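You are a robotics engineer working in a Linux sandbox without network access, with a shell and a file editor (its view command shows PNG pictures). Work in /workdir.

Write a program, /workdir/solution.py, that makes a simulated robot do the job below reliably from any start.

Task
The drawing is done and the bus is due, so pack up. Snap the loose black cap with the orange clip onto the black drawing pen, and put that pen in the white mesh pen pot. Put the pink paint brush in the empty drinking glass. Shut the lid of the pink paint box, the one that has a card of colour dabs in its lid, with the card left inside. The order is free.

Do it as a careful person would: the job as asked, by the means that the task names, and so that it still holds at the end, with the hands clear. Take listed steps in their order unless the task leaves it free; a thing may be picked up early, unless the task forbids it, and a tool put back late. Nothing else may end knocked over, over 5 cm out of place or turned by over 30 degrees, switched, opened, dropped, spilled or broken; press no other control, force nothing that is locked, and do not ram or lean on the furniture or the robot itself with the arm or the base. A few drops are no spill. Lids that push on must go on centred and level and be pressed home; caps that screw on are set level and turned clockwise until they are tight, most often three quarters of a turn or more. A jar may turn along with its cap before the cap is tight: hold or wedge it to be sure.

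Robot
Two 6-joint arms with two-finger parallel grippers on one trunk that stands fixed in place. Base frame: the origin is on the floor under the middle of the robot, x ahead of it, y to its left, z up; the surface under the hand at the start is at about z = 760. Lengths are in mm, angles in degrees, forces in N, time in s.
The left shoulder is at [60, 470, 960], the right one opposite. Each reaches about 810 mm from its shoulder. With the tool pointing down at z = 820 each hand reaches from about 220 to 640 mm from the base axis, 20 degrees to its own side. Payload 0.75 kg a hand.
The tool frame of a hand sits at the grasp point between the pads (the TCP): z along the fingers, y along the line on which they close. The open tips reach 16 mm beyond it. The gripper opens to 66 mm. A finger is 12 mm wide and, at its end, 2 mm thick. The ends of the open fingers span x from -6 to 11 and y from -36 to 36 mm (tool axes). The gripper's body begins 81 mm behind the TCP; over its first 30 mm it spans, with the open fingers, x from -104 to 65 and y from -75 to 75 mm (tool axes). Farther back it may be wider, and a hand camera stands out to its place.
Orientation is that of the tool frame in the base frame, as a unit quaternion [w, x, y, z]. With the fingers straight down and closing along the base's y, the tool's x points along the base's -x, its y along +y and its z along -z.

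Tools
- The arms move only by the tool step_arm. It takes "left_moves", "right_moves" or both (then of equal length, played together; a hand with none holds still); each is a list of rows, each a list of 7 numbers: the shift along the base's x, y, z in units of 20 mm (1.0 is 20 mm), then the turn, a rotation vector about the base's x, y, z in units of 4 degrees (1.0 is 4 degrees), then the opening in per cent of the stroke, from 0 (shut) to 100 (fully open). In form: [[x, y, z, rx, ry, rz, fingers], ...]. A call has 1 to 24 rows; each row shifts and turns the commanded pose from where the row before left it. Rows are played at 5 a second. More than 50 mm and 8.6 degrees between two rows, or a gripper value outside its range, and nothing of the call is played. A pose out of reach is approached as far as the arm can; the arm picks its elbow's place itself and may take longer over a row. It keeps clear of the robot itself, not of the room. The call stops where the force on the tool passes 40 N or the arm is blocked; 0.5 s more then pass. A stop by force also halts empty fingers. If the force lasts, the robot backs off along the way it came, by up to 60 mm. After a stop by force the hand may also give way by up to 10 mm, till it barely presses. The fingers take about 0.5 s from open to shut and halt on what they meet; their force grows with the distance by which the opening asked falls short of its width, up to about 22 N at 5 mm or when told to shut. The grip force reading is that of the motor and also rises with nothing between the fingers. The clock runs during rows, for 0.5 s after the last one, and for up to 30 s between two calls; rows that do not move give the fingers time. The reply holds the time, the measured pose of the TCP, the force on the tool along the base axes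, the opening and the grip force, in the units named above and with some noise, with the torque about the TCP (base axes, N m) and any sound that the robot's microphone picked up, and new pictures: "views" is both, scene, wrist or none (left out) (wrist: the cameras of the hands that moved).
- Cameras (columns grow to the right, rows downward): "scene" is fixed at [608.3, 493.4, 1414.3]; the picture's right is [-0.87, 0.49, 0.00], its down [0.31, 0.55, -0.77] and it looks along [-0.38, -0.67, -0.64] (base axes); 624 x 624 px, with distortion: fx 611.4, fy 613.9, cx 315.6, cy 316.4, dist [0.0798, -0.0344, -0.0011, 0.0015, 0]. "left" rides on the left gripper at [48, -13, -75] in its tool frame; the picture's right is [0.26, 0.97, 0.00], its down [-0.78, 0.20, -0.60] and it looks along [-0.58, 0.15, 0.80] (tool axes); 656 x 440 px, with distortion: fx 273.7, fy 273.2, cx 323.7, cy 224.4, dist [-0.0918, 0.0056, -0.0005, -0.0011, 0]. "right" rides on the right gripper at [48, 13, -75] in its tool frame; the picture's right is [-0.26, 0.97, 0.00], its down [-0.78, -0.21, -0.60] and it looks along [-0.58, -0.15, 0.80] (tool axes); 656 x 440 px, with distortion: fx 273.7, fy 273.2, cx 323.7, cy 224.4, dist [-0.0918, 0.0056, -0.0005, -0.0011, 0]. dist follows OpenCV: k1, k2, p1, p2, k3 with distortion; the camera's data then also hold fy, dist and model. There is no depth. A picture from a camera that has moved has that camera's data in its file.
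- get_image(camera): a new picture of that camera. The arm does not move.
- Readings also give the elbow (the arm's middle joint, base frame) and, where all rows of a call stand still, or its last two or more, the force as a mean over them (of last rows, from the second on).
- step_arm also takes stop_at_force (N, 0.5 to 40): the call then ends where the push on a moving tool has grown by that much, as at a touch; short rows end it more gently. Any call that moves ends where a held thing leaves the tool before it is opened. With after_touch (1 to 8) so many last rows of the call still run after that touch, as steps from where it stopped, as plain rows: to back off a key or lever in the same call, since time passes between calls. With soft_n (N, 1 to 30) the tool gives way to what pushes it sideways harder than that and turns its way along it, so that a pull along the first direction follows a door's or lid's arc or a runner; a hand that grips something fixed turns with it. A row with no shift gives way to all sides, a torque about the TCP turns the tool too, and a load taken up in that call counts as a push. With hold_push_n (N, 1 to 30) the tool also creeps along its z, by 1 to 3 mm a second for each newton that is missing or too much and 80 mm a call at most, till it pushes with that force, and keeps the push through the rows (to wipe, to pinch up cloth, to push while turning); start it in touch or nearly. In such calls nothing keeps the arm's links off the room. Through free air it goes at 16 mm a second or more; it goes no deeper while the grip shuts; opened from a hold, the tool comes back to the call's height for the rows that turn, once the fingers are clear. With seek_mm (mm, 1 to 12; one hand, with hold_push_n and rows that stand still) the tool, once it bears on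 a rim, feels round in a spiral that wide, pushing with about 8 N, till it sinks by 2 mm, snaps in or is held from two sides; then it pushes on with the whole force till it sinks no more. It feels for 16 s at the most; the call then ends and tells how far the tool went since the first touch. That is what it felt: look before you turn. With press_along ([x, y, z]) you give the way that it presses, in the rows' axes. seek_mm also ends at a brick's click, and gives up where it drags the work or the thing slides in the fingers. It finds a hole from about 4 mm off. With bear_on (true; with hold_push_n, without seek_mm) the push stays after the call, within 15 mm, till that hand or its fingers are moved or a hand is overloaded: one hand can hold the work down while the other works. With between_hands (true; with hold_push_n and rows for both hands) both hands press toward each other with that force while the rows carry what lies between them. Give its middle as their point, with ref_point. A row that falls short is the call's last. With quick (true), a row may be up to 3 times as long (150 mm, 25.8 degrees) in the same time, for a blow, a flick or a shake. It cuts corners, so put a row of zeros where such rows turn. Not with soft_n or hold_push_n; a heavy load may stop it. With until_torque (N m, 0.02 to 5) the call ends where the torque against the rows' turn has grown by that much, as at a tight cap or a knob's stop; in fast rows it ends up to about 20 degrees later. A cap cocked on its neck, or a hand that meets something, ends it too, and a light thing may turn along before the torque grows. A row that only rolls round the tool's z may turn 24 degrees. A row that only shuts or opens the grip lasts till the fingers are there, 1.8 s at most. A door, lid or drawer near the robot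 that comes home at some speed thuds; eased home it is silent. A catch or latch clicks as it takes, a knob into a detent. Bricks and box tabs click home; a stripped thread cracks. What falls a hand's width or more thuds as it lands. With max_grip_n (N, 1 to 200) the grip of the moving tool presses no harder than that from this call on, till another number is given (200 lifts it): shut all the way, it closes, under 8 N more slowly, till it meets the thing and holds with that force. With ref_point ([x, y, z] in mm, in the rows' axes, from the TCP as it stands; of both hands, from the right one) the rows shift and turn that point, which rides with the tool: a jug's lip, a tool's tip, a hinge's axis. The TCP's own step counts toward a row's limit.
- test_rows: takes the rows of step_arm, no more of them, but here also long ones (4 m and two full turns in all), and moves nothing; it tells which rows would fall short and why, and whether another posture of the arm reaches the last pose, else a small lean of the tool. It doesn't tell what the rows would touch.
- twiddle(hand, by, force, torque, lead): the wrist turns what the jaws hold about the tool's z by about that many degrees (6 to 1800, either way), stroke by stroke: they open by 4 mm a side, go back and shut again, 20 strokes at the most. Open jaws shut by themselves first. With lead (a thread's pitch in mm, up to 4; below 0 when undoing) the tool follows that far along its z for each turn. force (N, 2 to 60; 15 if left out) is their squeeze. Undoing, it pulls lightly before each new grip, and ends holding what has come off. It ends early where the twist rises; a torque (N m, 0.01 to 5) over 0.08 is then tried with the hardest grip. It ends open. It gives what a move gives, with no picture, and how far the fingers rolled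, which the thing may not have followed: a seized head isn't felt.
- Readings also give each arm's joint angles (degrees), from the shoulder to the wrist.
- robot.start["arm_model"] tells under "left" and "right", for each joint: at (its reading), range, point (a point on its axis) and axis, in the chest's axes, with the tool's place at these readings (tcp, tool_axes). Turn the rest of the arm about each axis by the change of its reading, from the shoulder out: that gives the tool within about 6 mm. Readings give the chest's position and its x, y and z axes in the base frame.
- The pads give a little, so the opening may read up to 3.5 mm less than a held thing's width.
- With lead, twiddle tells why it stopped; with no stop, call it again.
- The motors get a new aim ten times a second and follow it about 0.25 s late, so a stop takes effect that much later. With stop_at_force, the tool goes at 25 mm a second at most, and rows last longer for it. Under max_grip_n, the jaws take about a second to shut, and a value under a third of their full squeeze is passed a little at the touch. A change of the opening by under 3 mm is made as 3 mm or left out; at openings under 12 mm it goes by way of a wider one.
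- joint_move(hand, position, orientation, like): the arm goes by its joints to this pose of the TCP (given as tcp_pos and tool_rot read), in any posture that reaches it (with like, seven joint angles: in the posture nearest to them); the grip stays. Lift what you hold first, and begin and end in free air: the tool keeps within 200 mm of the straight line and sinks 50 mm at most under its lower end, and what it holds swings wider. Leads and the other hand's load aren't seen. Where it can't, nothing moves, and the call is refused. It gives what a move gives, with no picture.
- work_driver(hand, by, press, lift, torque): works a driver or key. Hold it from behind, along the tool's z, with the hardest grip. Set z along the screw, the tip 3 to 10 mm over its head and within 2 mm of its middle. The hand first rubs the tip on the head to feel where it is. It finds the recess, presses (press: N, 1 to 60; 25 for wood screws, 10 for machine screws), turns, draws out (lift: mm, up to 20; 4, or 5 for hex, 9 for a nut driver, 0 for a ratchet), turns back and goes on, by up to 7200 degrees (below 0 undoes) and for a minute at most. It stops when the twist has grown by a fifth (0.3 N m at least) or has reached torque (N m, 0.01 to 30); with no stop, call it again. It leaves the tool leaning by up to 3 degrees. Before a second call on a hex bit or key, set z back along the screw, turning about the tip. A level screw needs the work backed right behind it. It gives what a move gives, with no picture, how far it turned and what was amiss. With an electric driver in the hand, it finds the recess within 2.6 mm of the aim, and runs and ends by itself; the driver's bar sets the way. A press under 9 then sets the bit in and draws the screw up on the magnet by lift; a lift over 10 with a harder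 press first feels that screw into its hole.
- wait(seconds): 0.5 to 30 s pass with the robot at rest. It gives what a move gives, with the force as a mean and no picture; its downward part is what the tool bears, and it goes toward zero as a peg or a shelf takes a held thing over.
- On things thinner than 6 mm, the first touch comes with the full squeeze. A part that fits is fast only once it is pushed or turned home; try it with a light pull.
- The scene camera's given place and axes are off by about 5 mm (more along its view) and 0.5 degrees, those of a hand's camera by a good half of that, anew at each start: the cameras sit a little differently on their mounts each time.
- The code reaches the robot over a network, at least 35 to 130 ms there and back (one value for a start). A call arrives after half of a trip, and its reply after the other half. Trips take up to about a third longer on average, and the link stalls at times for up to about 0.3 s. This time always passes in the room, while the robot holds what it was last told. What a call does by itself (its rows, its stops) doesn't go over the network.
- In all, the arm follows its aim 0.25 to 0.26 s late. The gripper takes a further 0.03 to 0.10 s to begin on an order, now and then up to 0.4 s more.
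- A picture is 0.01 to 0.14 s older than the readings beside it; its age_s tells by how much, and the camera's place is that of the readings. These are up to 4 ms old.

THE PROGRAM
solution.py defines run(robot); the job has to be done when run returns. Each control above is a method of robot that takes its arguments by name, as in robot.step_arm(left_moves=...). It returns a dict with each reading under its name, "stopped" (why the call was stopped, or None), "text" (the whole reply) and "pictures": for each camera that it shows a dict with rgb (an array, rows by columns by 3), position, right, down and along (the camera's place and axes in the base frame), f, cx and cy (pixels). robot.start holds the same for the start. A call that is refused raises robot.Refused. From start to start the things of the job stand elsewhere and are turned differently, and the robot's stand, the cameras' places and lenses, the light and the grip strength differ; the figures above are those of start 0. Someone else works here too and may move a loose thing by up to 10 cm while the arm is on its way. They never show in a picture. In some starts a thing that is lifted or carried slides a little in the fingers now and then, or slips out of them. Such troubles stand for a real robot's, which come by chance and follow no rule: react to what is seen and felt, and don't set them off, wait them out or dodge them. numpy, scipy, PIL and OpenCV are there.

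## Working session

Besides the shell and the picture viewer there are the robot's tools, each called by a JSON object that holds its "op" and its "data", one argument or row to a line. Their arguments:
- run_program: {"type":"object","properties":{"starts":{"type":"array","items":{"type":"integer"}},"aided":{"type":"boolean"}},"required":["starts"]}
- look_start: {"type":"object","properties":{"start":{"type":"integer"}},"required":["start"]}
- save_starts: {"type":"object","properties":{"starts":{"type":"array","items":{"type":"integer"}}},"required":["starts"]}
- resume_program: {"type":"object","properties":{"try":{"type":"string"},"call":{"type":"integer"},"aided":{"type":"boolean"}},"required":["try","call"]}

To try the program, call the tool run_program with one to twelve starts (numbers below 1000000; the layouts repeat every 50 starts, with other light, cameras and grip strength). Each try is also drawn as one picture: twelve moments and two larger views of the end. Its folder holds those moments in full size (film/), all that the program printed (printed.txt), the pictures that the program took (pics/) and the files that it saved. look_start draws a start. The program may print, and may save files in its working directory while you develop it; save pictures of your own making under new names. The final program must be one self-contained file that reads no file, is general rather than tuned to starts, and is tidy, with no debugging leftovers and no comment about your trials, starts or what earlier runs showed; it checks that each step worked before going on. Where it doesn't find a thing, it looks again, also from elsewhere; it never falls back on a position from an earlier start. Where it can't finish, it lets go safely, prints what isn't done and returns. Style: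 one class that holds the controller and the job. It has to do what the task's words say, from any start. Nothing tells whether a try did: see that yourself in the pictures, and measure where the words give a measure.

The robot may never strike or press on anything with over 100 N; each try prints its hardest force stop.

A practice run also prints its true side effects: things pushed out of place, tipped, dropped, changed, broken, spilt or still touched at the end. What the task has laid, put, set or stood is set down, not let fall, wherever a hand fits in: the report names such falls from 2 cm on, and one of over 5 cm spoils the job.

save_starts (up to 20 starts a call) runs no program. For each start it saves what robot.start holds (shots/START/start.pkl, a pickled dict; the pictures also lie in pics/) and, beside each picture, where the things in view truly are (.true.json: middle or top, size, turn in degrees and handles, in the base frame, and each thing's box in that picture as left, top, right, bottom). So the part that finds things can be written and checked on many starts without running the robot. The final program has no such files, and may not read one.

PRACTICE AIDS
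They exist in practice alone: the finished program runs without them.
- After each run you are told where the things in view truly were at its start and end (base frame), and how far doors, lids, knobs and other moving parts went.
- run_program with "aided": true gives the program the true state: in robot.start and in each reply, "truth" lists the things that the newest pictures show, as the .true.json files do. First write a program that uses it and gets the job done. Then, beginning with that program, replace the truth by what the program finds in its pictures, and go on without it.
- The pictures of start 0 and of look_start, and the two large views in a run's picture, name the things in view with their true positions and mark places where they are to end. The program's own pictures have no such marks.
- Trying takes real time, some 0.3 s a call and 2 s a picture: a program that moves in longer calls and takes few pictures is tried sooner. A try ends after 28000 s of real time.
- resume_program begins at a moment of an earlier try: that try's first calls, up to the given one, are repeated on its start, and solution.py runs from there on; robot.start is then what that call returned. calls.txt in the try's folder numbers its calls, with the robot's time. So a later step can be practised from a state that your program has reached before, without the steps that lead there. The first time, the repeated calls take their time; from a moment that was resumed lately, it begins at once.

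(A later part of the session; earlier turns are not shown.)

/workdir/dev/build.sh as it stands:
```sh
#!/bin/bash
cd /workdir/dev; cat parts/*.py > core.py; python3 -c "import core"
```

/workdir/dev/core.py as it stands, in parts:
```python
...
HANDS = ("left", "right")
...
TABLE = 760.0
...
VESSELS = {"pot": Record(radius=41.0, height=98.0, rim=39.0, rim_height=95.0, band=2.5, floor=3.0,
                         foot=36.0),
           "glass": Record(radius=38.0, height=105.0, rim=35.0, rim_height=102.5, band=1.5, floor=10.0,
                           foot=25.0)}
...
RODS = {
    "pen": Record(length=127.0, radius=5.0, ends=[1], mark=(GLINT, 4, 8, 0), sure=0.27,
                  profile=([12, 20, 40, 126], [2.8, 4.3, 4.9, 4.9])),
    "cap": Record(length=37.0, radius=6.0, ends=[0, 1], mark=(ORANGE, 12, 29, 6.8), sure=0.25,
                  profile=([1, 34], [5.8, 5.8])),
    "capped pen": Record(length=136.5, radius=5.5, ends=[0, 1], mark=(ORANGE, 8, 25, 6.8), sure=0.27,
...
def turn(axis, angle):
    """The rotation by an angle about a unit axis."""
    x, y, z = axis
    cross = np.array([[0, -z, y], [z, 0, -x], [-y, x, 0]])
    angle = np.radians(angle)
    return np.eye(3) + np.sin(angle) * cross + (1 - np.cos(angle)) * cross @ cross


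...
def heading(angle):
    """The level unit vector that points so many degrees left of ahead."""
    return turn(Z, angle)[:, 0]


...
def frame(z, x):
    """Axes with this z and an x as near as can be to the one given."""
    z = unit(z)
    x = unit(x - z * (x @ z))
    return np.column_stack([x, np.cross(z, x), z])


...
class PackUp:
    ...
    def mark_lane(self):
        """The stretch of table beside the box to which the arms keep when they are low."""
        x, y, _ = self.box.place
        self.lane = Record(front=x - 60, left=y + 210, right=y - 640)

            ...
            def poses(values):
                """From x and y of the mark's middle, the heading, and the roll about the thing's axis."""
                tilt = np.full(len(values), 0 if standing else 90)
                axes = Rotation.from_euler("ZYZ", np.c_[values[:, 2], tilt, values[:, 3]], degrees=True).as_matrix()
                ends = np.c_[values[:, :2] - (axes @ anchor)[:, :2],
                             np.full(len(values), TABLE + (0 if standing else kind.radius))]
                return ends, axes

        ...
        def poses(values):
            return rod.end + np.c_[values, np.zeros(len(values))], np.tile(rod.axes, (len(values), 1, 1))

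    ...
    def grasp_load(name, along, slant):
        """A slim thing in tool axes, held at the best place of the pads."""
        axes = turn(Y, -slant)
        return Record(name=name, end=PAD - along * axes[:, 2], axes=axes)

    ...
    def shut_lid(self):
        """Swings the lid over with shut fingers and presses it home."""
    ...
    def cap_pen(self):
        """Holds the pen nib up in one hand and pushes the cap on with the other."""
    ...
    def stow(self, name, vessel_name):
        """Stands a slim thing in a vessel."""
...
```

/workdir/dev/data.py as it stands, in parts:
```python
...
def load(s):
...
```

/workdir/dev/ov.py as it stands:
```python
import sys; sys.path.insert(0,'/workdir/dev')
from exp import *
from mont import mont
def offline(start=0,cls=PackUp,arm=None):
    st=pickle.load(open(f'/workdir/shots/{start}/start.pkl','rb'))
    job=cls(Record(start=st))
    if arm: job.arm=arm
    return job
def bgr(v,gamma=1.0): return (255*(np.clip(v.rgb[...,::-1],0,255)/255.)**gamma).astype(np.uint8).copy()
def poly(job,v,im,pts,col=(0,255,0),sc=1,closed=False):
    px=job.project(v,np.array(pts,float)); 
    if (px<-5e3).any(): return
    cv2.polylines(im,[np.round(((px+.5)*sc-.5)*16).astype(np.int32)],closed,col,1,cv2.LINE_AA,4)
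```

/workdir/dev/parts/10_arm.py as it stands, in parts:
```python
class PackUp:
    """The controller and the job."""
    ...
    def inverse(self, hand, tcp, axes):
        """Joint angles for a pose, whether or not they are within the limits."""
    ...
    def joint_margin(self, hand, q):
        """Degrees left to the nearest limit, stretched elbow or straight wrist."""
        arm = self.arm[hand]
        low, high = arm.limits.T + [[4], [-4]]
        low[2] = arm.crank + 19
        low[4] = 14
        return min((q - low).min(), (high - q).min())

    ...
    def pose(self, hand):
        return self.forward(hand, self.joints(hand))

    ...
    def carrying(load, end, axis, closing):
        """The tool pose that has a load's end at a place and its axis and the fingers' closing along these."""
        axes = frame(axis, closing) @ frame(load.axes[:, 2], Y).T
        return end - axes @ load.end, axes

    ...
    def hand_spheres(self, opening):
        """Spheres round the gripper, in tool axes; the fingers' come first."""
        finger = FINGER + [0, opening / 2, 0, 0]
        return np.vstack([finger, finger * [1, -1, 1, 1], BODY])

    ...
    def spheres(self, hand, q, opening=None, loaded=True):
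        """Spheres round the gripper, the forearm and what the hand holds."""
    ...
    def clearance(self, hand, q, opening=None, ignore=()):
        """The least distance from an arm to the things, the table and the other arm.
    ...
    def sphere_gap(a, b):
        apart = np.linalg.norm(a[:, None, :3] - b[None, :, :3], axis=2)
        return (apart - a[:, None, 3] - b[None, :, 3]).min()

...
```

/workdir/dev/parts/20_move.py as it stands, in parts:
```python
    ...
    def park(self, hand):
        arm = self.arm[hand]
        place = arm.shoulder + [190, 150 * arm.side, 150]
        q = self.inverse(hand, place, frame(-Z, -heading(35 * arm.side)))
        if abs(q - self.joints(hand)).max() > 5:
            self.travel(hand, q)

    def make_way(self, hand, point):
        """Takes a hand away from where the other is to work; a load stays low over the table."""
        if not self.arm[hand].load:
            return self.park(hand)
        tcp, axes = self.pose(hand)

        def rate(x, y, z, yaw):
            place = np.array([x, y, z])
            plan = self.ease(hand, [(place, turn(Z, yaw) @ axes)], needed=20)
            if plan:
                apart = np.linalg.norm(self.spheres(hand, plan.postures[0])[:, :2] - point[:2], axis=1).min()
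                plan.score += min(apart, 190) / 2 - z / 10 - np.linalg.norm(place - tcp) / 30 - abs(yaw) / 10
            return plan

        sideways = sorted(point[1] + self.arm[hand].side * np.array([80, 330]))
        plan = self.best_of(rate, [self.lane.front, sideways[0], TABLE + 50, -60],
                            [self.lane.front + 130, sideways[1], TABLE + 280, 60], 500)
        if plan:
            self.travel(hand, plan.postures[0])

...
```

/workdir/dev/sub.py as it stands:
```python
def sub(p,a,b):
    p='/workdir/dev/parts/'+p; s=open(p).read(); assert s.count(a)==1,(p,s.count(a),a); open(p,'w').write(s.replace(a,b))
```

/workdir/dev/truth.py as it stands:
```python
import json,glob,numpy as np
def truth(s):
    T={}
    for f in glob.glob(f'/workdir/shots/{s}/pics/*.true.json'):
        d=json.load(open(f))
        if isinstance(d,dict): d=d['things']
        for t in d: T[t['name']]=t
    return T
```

```bash
cd /workdir/dev; python3 - <<'E'
import json,glob
for s in range(30):
    T={}
    for f in glob.glob(f'/workdir/shots/{s}/pics/*.true.json')+glob.glob(f'/workdir/shots/{s}/*.true.json'):
        d=json.load(open(f))
        for t in (d if isinstance(d,list) else d.get('things',d.get('truth'))): T[t['name']]=t
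    def g(k):
        t=[t for n,t in T.items() if k in n]
        return '%s %s y%s'%(k,[round(x) for x in t[0]['centre'][:2]],t[0].get('yaw')) if t else k+' -'
    print(s,*[g(k) for k in ('box lid','drawing pen','pen cap','pen pot','drinking','round paint')],sep=' | ')
print(T.keys())
E
```

```text
0 | box lid [489, 80] yNone | drawing pen [480, -103] y0.0 | pen cap - | pen pot [560, -130] y-90.0 | drinking [484, -276] y173.0 | round paint [390, -248] y-69.0
1 | box lid [539, 80] yNone | drawing pen [530, -103] y0.0 | pen cap - | pen pot [610, -130] y-90.0 | drinking [553, -400] y-123.0 | round paint [449, -195] y128.0
2 | box lid [489, 230] yNone | drawing pen [480, 47] y0.0 | pen cap [390, 129] y-90.0 | pen pot [547, 14] y-4.0 | drinking [526, -100] y-63.0 | round paint [396, -59] y53.0
3 | box lid [489, 80] yNone | drawing pen [480, -103] y0.0 | pen cap - | pen pot [560, -130] y-90.0 | drinking [449, -241] y-38.0 | round paint [339, -243] y72.0
4 | box lid [489, 130] yNone | drawing pen [480, -53] y0.0 | pen cap - | pen pot [560, -80] y-90.0 | drinking [507, -198] y-49.0 | round paint [324, -149] y103.0
5 | box lid [539, 130] yNone | drawing pen [530, -53] y0.0 | pen cap [440, 29] y-90.0 | pen pot [610, -80] y-90.0 | drinking [557, -227] y82.0 | round paint [400, -162] y-31.0
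6 | box lid [489, 130] yNone | drawing pen [480, -53] y0.0 | pen cap - | pen pot [560, -80] y-90.0 | drinking [530, -250] y-90.0 | round paint [444, -224] y72.0
7 | box lid [489, 130] yNone | drawing pen [480, -53] y0.0 | pen cap [390, 29] y-90.0 | pen pot [545, -66] y91.0 | drinking [506, -291] y111.0 | round paint [403, -171] y-12.0
8 | box lid [489, 80] yNone | drawing pen [480, -103] y0.0 | pen cap - | pen pot [560, -130] y-90.0 | drinking [484, -346] y-163.0 | round paint [368, -185] y-104.0
9 | box lid [489, 130] yNone | drawing pen [480, -53] y0.0 | pen cap [390, 29] y-90.0 | pen pot [540, -189] y-12.0 | drinking [478, -312] y98.0 | round paint [371, -96] y94.0
10 | box lid [489, 230] yNone | drawing pen [480, 47] y0.0 | pen cap - | pen pot [560, 20] y-90.0 | drinking [508, -116] y79.0 | round paint [351, -83] y44.0
11 | box lid [539, 80] yNone | drawing pen [530, -103] y0.0 | pen cap [440, -21] y-90.0 | pen pot [610, -130] y-90.0 | drinking [582, -226] y2.0 | round paint [365, -155] y101.0
12 | box lid [489, 130] yNone | drawing pen [480, -53] y0.0 | pen cap - | pen pot [560, -80] y-90.0 | drinking [464, -205] y79.0 | round paint [374, -180] y-82.0
13 | box lid [539, 130] yNone | drawing pen [530, -53] y0.0 | pen cap - | pen pot [592, -152] y-87.0 | drinking [567, -279] y142.0 | round paint [430, -96] y48.0
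14 | box lid [489, 130] yNone | drawing pen [480, -53] y0.0 | pen cap - | pen pot [560, -80] y-90.0 | drinking [388, -241] y53.0 | round paint [378, -101] y144.0
15 | box lid [489, 130] yNone | drawing pen [480, -53] y0.0 | pen cap - | pen pot [560, -80] y-90.0 | drinking [496, -272] y140.0 | round paint [436, -101] y-99.0
16 | box lid [539, 280] yNone | drawing pen [530, 97] y0.0 | pen cap [440, 179] y-90.0 | pen pot [593, 52] y-97.0 | drinking [535, -204] y-168.0 | round paint [421, -73] y-31.0
17 | box lid [489, 230] yNone | drawing pen [480, 47] y0.0 | pen cap [390, 129] y-90.0 | pen pot [544, -5] y88.0 | drinking [472, -262] y-20.0 | round paint [356, -129] y-157.0
18 | box lid [489, 230] yNone | drawing pen [480, 47] y0.0 | pen cap [390, 129] y-90.0 | pen pot [547, -8] y-93.0 | drinking [495, -182] y-119.0 | round paint [387, -15] y-74.0
19 | box lid [489, 130] yNone | drawing pen [480, -53] y0.0 | pen cap [390, 29] y-90.0 | pen pot [560, -80] y-90.0 | drinking [515, -351] y-51.0 | round paint [375, -209] y25.0
20 | box lid [489, 230] yNone | drawing pen [480, 47] y0.0 | pen cap - | pen pot [560, 20] y-90.0 | drinking [520, -238] y-17.0 | round paint [372, 2] y42.0
21 | box lid [489, 80] yNone | drawing pen [480, -103] y0.0 | pen cap - | pen pot [545, -153] y-2.0 | drinking [503, -317] y105.0 | round paint [343, -173] y-64.0
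22 | box lid [489, 130] yNone | drawing pen [480, -53] y0.0 | pen cap - | pen pot [543, -98] y-83.0 | drinking [424, -266] y120.0 | round paint [446, -174] y1.0
23 | box lid [489, 130] yNone | drawing pen [480, -53] y0.0 | pen cap [390, 29] y-90.0 | pen pot [544, -43] y-88.0 | drinking [451, -201] y169.0 | round paint [333, -227] y92.0
24 | box lid [489, 80] yNone | drawing pen [480, -103] y0.0 | pen cap - | pen pot [545, -174] y-87.0 | drinking [483, -294] y110.0 | round paint [356, -163] y-24.0
25 | box lid [489, 230] yNone | drawing pen [480, 47] y0.0 | pen cap [390, 129] y-90.0 | pen pot [560, 20] y-90.0 | drinking [489, -273] y-32.0 | round paint [396, -5] y-67.0
26 | box lid [489, 230] yNone | drawing pen [480, 47] y0.0 | pen cap [390, 129] y-90.0 | pen pot [560, 20] y-90.0 | drinking [484, -216] y31.0 | round paint [416, -68] y-172.0
27 | box lid [489, 130] yNone | drawing pen [480, -53] y0.0 | pen cap - | pen pot [560, -80] y-90.0 | drinking [496, -241] y150.0 | round paint [363, -82] y168.0
28 | box lid [539, 280] yNone | drawing pen [530, 97] y0.0 | pen cap [440, 179] y-90.0 | pen pot [596, -62] y2.0 | drinking [535, -229] y-46.0 | round paint [390, -102] y92.0
29 | box lid [489, 230] yNone | drawing pen [480, 47] y0.0 | pen cap - | pen pot [560, 20] y-90.0 | drinking [465, -149] y25.0 | round paint [302, -75] y92.0
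dict_keys(['black drawing pen', 'pen pot', 'round paint brush', 'drinking glass', 'new paint box lid', 'colour swatch card', 'new olive paint pan', 'new umber paint pan', 'new sepia paint pan', 'new sap green paint pan', 'new slate paint pan', 'new turquoise paint pan', 'new indigo paint pan', 'new mint green paint pan', 'new sky blue paint pan', 'new sienna paint pan'])
```

```bash
cd /workdir/dev
python3 - <<'E'
from sub import sub
sub('20_move.py','sorted(point[1] + self.arm[hand].side * np.array([80, 330]))','sorted(point[1] - self.arm[hand].side * np.array([80, 330]))')
E
./build.sh
cat > dry.py <<'E'
"""Kinematic dry run: no physics, truth instead of vision."""
from ov import *
from truth import truth
import exp
class Dry(PackUp):
    verbose=True
    def setup(s,start):
        s.T=truth(start); s.q={h:PackUp.motor_joints(s,h) for h in HANDS}; s.state=dict(s.state); s.out=[]; s.rows=0; s.looks=0
        g=lambda k:([t for n,t in s.T.items() if k in n] or [None])[0]
        lid=g('box lid'); s.box=Record(place=np.array(lid['pivot'])-[60,80,22],yaw=0.,lid=112.7); s.mark_lane()
        for n,k in (('pot','pen pot'),('glass','drinking')): s.vessels[n]=Record(place=np.r_[g(k)['centre'][:2],TABLE],radius=VESSELS[n].radius,height=VESSELS[n].height,score=1)
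        def lying(n,c,yaw): a=heading(yaw); return Record(name=n,end=np.r_[c[:2],TABLE+RODS[n].radius]-a*RODS[n].length/2,axes=frame(a,-Z),score=1)
        s.rods['pen']=lying('pen',g('drawing pen')['centre'],90); b=g('round paint'); s.rods['brush']=lying('brush',b['centre'],b['yaw'])
        s.rods['cap']=Record(name='cap',end=s.box.place+[-10,-101,0],axes=frame(Z,-Y),score=1)
        for h in HANDS: s.park(h)
        return s
    def say(s,*a): s.out.append(' '.join(map(str,a)))
    def motor_joints(s,h): return s.q[h].copy() if hasattr(s,'q') else super().motor_joints(h)
    def follow(s,h,path,**k): s.q[h]=np.array(path[-1]); s.arm[h].aim=s.q[h].copy(); s.rows+=len(path); return True
    def command(s,h,aims,**k):
        if 'hold_push_n' in k:
            tcp,ax=s.pose(h); s.follow(h,[s.inverse(h,tcp+23*np.array(k['press_along']),ax)]); s.heard+='snap'
        return True
    def relax(s,h): pass
    def settle(s,*a,**k): pass
    def press(s,*a): s.heard+='click'; return True
    def grip(s,h,o,**k): s.arm[h].opening=o; s.state[h+'_grip_width']=o or 8; return o or 8
    def look(s,h,shown=None): s.looks+=1; return Record(camera=h)
    def sight_pans(s,v): return None
    def locate_rod(s,n,views,*a): s.say('  find',n,[v.camera[0] for v in views]); return [s.rods[n]]
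    def locate_vessel(s,n,views,*a): s.say('  find',n,[v.camera[0] for v in views]); return s.vessels[n]
    def still_there(s,*a): return True
    def rod_scores(s,n,views,ends,*a): return np.ones(len(ends))
    def fit_rod(s,n,views,poses,start,*a):
        s.say('  inspect',n,len(views)); e,ax=poses(np.zeros((1,len(start)))); return Record(name=n,end=e[0],axes=ax[0],score=1)
    def pick(s,rod,plan): s.say('  pick',rod.name,plan.hand,np.round(plan.values),'score %.0f'%plan.score,np.round(plan.postures[-1])); super().pick(rod,plan)
    def plan_meeting(s,*a):
        t0=time.process_time(); p=super().plan_meeting(*a); s.say('  meeting',a[0],a[2],p and (round(p.score),np.round(p.values),np.round(p.holder.postures[0]),np.round(p.mover.postures[1])),'%.1fs'%(time.process_time()-t0)); return p
    def plan_stow(s,h,n):
        p=super().plan_stow(h,n); s.say('  plan_stow',h,n,p and (round(p.score),np.round(p.values),np.round(p.postures[1]))); return p
def one(start):
    t0=time.process_time(); job=offline(start,Dry).setup(start); res='OK'
    try: job.shut_lid(); job.cap_pen(); job.stow('capped pen','pot'); job.stow('brush','glass')
    except Trouble as e: res='TROUBLE '+str(e)
    except Exception: res=traceback.format_exc()
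    return '%d box %s: %s  rows %d looks %d cpu %.0f'%(start,job.box.place[:2],res,job.rows,job.looks,time.process_time()-t0),job.out
if __name__=='__main__':
    from multiprocessing import Pool
    v=sys.argv[1]=='v'; starts=list(map(int,sys.argv[2:])) or range(30)
    for head,out in Pool(2).imap(one,starts):
        print(head,flush=True)
        if v: print('\n'.join(out))
        elif 'OK' not in head: print('\n'.join(out[-2:]))
E
export OMP_NUM_THREADS=1; time python3 dry.py v 0 2
```

```text
0 box [400.  80.]: TROUBLE the left hand does not reach the pot  rows 716 looks 17 cpu 21
  find pen ['r', 'r', 'r']
  pick pen right [ 51.  68. -12.   0.   0.] score 11 [ 36.  40.  90.  22.  29. -73.]
  find cap ['l', 'l', 'l']
  pick cap left [ 25. 155.  -0.   0.   0.] score 20 [ 51.  47.  72.  24.  43. -54.]
  meeting right True (87, array([ 403.,  -62.,  830.,  -84.,  170.,   10., -151.]), array([ 35.,  33., 109.,  98.,  41.,  45.]), array([ 62.,  42.,  63., -20.,  50.,  59.])) 8.9s
  inspect cap 2
  inspect pen 2
  plan_stow left pot None
  plan_stow right pot None
  find pot ['r', 'r', 'r']
  plan_stow left pot None
2 box [400. 230.]: TROUBLE the hands cannot meet to cap the pen  rows 478 looks 12 cpu 22
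  find pen ['l', 'l', 'l']
  pick pen left [108. 115.  -0.   2.   2.] score 35 [ 35.  47.  76.  29.  46. -73.]
  meeting left False (89, array([ 396.,  -67.,  830.,  145.,   98., -127.,  103.]), array([ 47.,  41.,  96., 103.,  38., -66.]), array([  38.,   34.,   89.,   39.,   49., -139.])) 6.5s
  inspect pen 2
  find cap ['l', 'l', 'l']
  pick cap left [ 25. 165.   0.   0.   1.] score 31 [ 50.  44.  75. -10.  72. 144.]
  meeting right True None 9.4s
real	0m22.992s
user	0m43.027s
sys	0m0.071s
```

```bash
cd /workdir/dev; export OMP_NUM_THREADS=1; cat capx.py | head -50; cat > t5.py <<'E'
from dry import *
job=offline(0,Dry).setup(0); job.box.lid=0
del job.rods['pen'], job.rods['cap']
h='right'; job.arm[h].load=job.grasp_load('capped pen',62,68); job.arm[h].opening=0
load,vessel,kind=job.arm[h].load,job.vessels['pot'],VESSELS['pot']; rod=RODS['capped pen']
print((PAD-load.end)@load.axes[:,2])
for lean in (6,14,22):
  for yaw in (0,45,90,215):
    for spin in (0,180):
      up=turn(Z,yaw)@turn(Y,lean)[:,2]; depth=95; span=depth*np.tan(np.radians(lean)); spare=kind.foot+kind.rim-kind.band-2*rod.radius-span
      foot=vessel.place+(kind.floor+2)*Z-heading(yaw)*(kind.foot-rod.radius-spare/2)
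      tcp,axes=job.carrying(load,foot+rod.length*up,-up,turn(up,spin)@heading(yaw+90))
      q=job.inverse(h,tcp,axes)
      sp=job.spheres(h,q,24,loaded=False); outside=np.linalg.norm(sp[:,:2]-vessel.place[:2],axis=1)-kind.rim
      wall=np.hypot(outside,np.maximum(sp[:,2]-TABLE-kind.height,0)); g=wall-kind.band-sp[:,3]
      if job.joint_margin(h,q)>-5: print(lean,yaw,spin,np.round(q),round(job.joint_margin(h,q)),'clear %.0f'%job.clearance(h,q,24,['pot','arm']),'gap %.0f'%g.min(),g.argmin(),axes[:,2])
E
python3 t5.py
```

```text
from exp import *
def rep(job,tag,cams=('left','right')):
    for c in cams: job.look(c)
    log(tag,'call',job.robot.n,[ (T(job,k)['centre'],T(job,k)['yaw'],T(job,k)['tilt']) for k in ('drawing pen','pen cap') if any(k in n for n in job.robot.truth)],
        [(job.state[h+'_grip_width'],job.state[h+'_grip_force'],job.state[h+'_contact_force']) for h in HANDS])
def held(job,h):
    t,a=job.pose(h); l=job.arm[h].load; return t+a@l.end,a@l.axis
def posture(job,h,end,axis,closing):
    l=job.arm[h].load; ax=frame(axis,closing)@frame(l.axis,Y).T
    return job.inverse(h,end-ax@l.end,ax)
def plan_meeting(job,ph,ch):
    best=None; rng=job.random
    for _ in range(3000):
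        P=np.array([340,0,1000])+rng.uniform(-1,1,3)*[70,120,60]; u=unit(Z+np.r_[rng.uniform(-.5,.5,2),0])
        c=frame(u,heading(rng.uniform(0,360)))[:,0]; c2=turn(u,rng.choice([-90,90])+rng.uniform(-15,15))@c
        qp=posture(job,ph,P,-u,c); m=job.joint_margin(ph,qp)
        if m<15: continue
        qc=[posture(job,ch,P+d*u,u,c2) for d in (40,-40)]; m=min(m,*[job.joint_margin(ch,q) for q in qc])
        if m<15: continue
        gap=job.sphere_gap(job.spheres(ph,qp,loaded=False),job.spheres(ch,posture(job,ch,P-30*u,u,c2),loaded=False))
        room=min(job.clearance(ph,qp,ignore=['arm']),job.clearance(ch,qc[1],ignore=['arm']))
        score=min(m,35)+min(gap,15)+min(room,40)/2-angle_between(u,Z)/4
        if gap>5 and room>25 and (best is None or score>best.score): best=Record(score=score,P=P,u=u,c=c,c2=c2,qp=qp,qc=qc,gap=gap,room=room)
    return best
def pick_both(job):
    off=job.box.place-[400,80,760]
    h='right'; ax=turn(Y,-12)@frame(-Z,-Y); g=np.array([480,-113,765.])+off; local=np.array([2.3,0,10.5])
    tcp=g-ax@local
    job.grip(h,22)
    job.travel(h,job.inverse(h,tcp+25*Z,ax),1)
    job.glide(h,tcp-3*Z,ax,step=5); log('down',job.pose(h)[0]-tcp)
    job.relax(h); job.grip(h,0); t,a=job.pose(h); log('relaxed',t-tcp)
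    nib=a.T@(np.array([480,-166.5,765])+off-t); nib[1]=0; log('nib',nib)
    job.arm[h].load=Record(end=nib,axis=-X,length=127)
    job.glide(h,tcp+60*Z,ax); rep(job,'pen lifted',[h]); log('model',held(job,h)[0]+63.5*held(job,h)[1])
    job.park(h)
    h='left'; ax=turn(X,-25)@frame(-Z,Y)
    mouth=np.array([390,-21,760.])+off; tcp=mouth+25*Z-ax@[2,0,8]
    job.grip(h,26)
    job.travel(h,job.inverse(h,tcp+35*Z,ax),1,ignore=['cap'])
    job.glide(h,tcp,ax,step=5,tolerance=1); t,a=job.pose(h); log('down',t-tcp)
    job.grip(h,0); cl=a.T@(mouth-t); cl[1]=0
    job.arm[h].load=Record(end=cl,axis=unit(a.T@Z*[1,0,1]),length=37); log(job.arm[h].load)
    job.glide(h,tcp+60*Z,ax); rep(job,'cap lifted',[h]); log('model',held(job,h)[0]+18.5*held(job,h)[1])
    del job.things['cap']
def align(job,m,d,side=np.zeros(3),tol=1.0,ph='right',ch='left'):
    n,a=held(job,ph); q=posture(job,ch,n-a*d+side,-a,m.c2); ok=job.glide(ch,*job.forward(ch,q),step=4)
    if tol: job.settle(ch,q,tol,job.arm[ch].load.end)
    return ok
def rel(job,m,ph='right',ch='left'):
62.0
6 0 180 [ 47.  43.  90. -96.  40. -55.] 23 clear 11 gap -20 3 [ 0.88 -0.   -0.47]
6 45 180 [ 30.  38. 101. 145.  24.  25.] 10 clear -24 gap -20 8 [ 0.62  0.62 -0.47]
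6 90 180 [18. 52. 71. 74. 61. 66.] 14 clear 1 gap -20 8 [ 0.    0.88 -0.47]
14 0 180 [ 45.  42.  87. -80.  36. -72.] 22 clear 29 gap -17 8 [ 0.81 -0.   -0.59]
14 45 180 [ 30.  37.  96. 119.  14.  52.] 0 clear -23 gap -17 8 [ 0.57  0.57 -0.59]
14 90 180 [20. 51. 69. 64. 58. 75.] 15 clear 1 gap -17 3 [ 0.    0.81 -0.59]
22 0 180 [ 43.  42.  82. -60.  35. -92.] 21 clear 39 gap -13 3 [ 0.72 -0.   -0.69]
22 45 180 [ 31.  38.  90.  56.  12. 114.] -2 clear -21 gap -13 3 [ 0.51  0.51 -0.69]
22 90 180 [22. 50. 66. 53. 57. 84.] 16 clear 2 gap -13 3 [ 0.    0.72 -0.69]
```

```bash
cd /workdir/dev; export OMP_NUM_THREADS=1; cat > t5.py <<'E'
from dry import *
job=offline(0,Dry).setup(0)
def sp(pose,op): l=job.hand_spheres(op); return np.c_[pose[0]+l[:,:3]@pose[1].T,l[:,3]]
print('twist      ',list(range(-180,181,30)))
for ps in (52,60,68,80,90):
  for cs in (130,145,160,-130,-145,-160):
    pen=job.grasp_load('pen',52,ps); cap=job.grasp_load('cap',25,cs)
    a=job.carrying(pen,np.zeros(3),-Z,Y)
    print(ps,cs,[round(job.sphere_gap(sp(a,14),sp(job.carrying(cap,-27.5*Z,Z,turn(Z,t)@Y),14))) for t in range(-180,181,30)])
E
python3 t5.py
```

```text
twist       [-180, -150, -120, -90, -60, -30, 0, 30, 60, 90, 120, 150, 180]
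52 130 [-32, -27, -22, -4, 12, 14, 16, 14, 12, -4, -22, -27, -32]
52 145 [-24, -21, -24, -10, 4, 14, 16, 14, 4, -10, -24, -21, -24]
52 160 [-10, -15, -15, -12, -3, 7, 16, 7, -3, -12, -15, -15, -10]
52 -130 [16, 14, 13, -1, -20, -30, -45, -30, -20, -1, 13, 14, 16]
52 -145 [16, 14, 7, -8, -25, -22, -56, -22, -25, -8, 7, 14, 16]
52 -160 [16, 11, 0, -12, -18, -18, -35, -18, -18, -12, 0, 11, 16]
60 130 [-27, -27, -18, 4, 19, 19, 21, 19, 19, 4, -18, -27, -27]
60 145 [-13, -14, -14, 1, 15, 19, 21, 19, 15, 1, -14, -14, -13]
60 160 [2, -4, -4, 1, 9, 19, 21, 19, 9, 1, -4, -4, 2]
60 -130 [21, 19, 19, 6, -18, -30, -54, -30, -18, 6, 19, 19, 21]
60 -145 [21, 19, 18, 2, -16, -17, -43, -17, -16, 2, 18, 19, 21]
60 -160 [21, 19, 11, 1, -7, -7, -9, -7, -7, 1, 11, 19, 21]
68 130 [-16, -18, -9, 14, 24, 24, 25, 24, 24, 14, -9, -18, -16]
68 145 [0, -3, -1, 13, 24, 24, 25, 24, 24, 13, -1, -3, 0]
68 160 [10, 9, 9, 13, 21, 23, 25, 23, 21, 13, 9, 9, 10]
68 -130 [25, 24, 24, 15, -10, -23, -49, -23, -10, 15, 24, 24, 25]
68 -145 [25, 23, 23, 13, -4, -7, -21, -7, -4, 13, 23, 23, 25]
68 -160 [25, 23, 23, 13, 6, 6, 11, 6, 6, 13, 23, 23, 25]
80 130 [-9, -3, 9, 29, 29, 29, 30, 29, 29, 29, 9, -3, -9]
80 145 [4, 8, 19, 28, 28, 28, 29, 28, 28, 28, 19, 8, 4]
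80 160 [23, 25, 28, 28, 28, 28, 29, 28, 28, 28, 28, 25, 23]
80 -130 [29, 28, 28, 28, 7, -4, -24, -4, 7, 28, 28, 28, 29]
80 -145 [29, 28, 28, 28, 16, 12, 12, 12, 16, 28, 28, 28, 29]
80 -160 [29, 28, 28, 28, 26, 26, 30, 26, 26, 28, 28, 28, 29]
90 130 [-5, 2, 25, 33, 33, 32, 32, 32, 33, 33, 25, 2, -5]
90 145 [16, 20, 32, 32, 32, 32, 32, 32, 32, 32, 32, 20, 16]
90 160 [32, 31, 31, 32, 32, 31, 31, 31, 32, 32, 31, 31, 32]
90 -130 [32, 32, 32, 32, 22, 13, -1, 13, 22, 32, 32, 32, 32]
90 -145 [32, 31, 32, 32, 31, 29, 29, 29, 31, 32, 32, 31, 32]
90 -160 [31, 31, 31, 32, 31, 31, 32, 31, 31, 32, 31, 31, 31]
```

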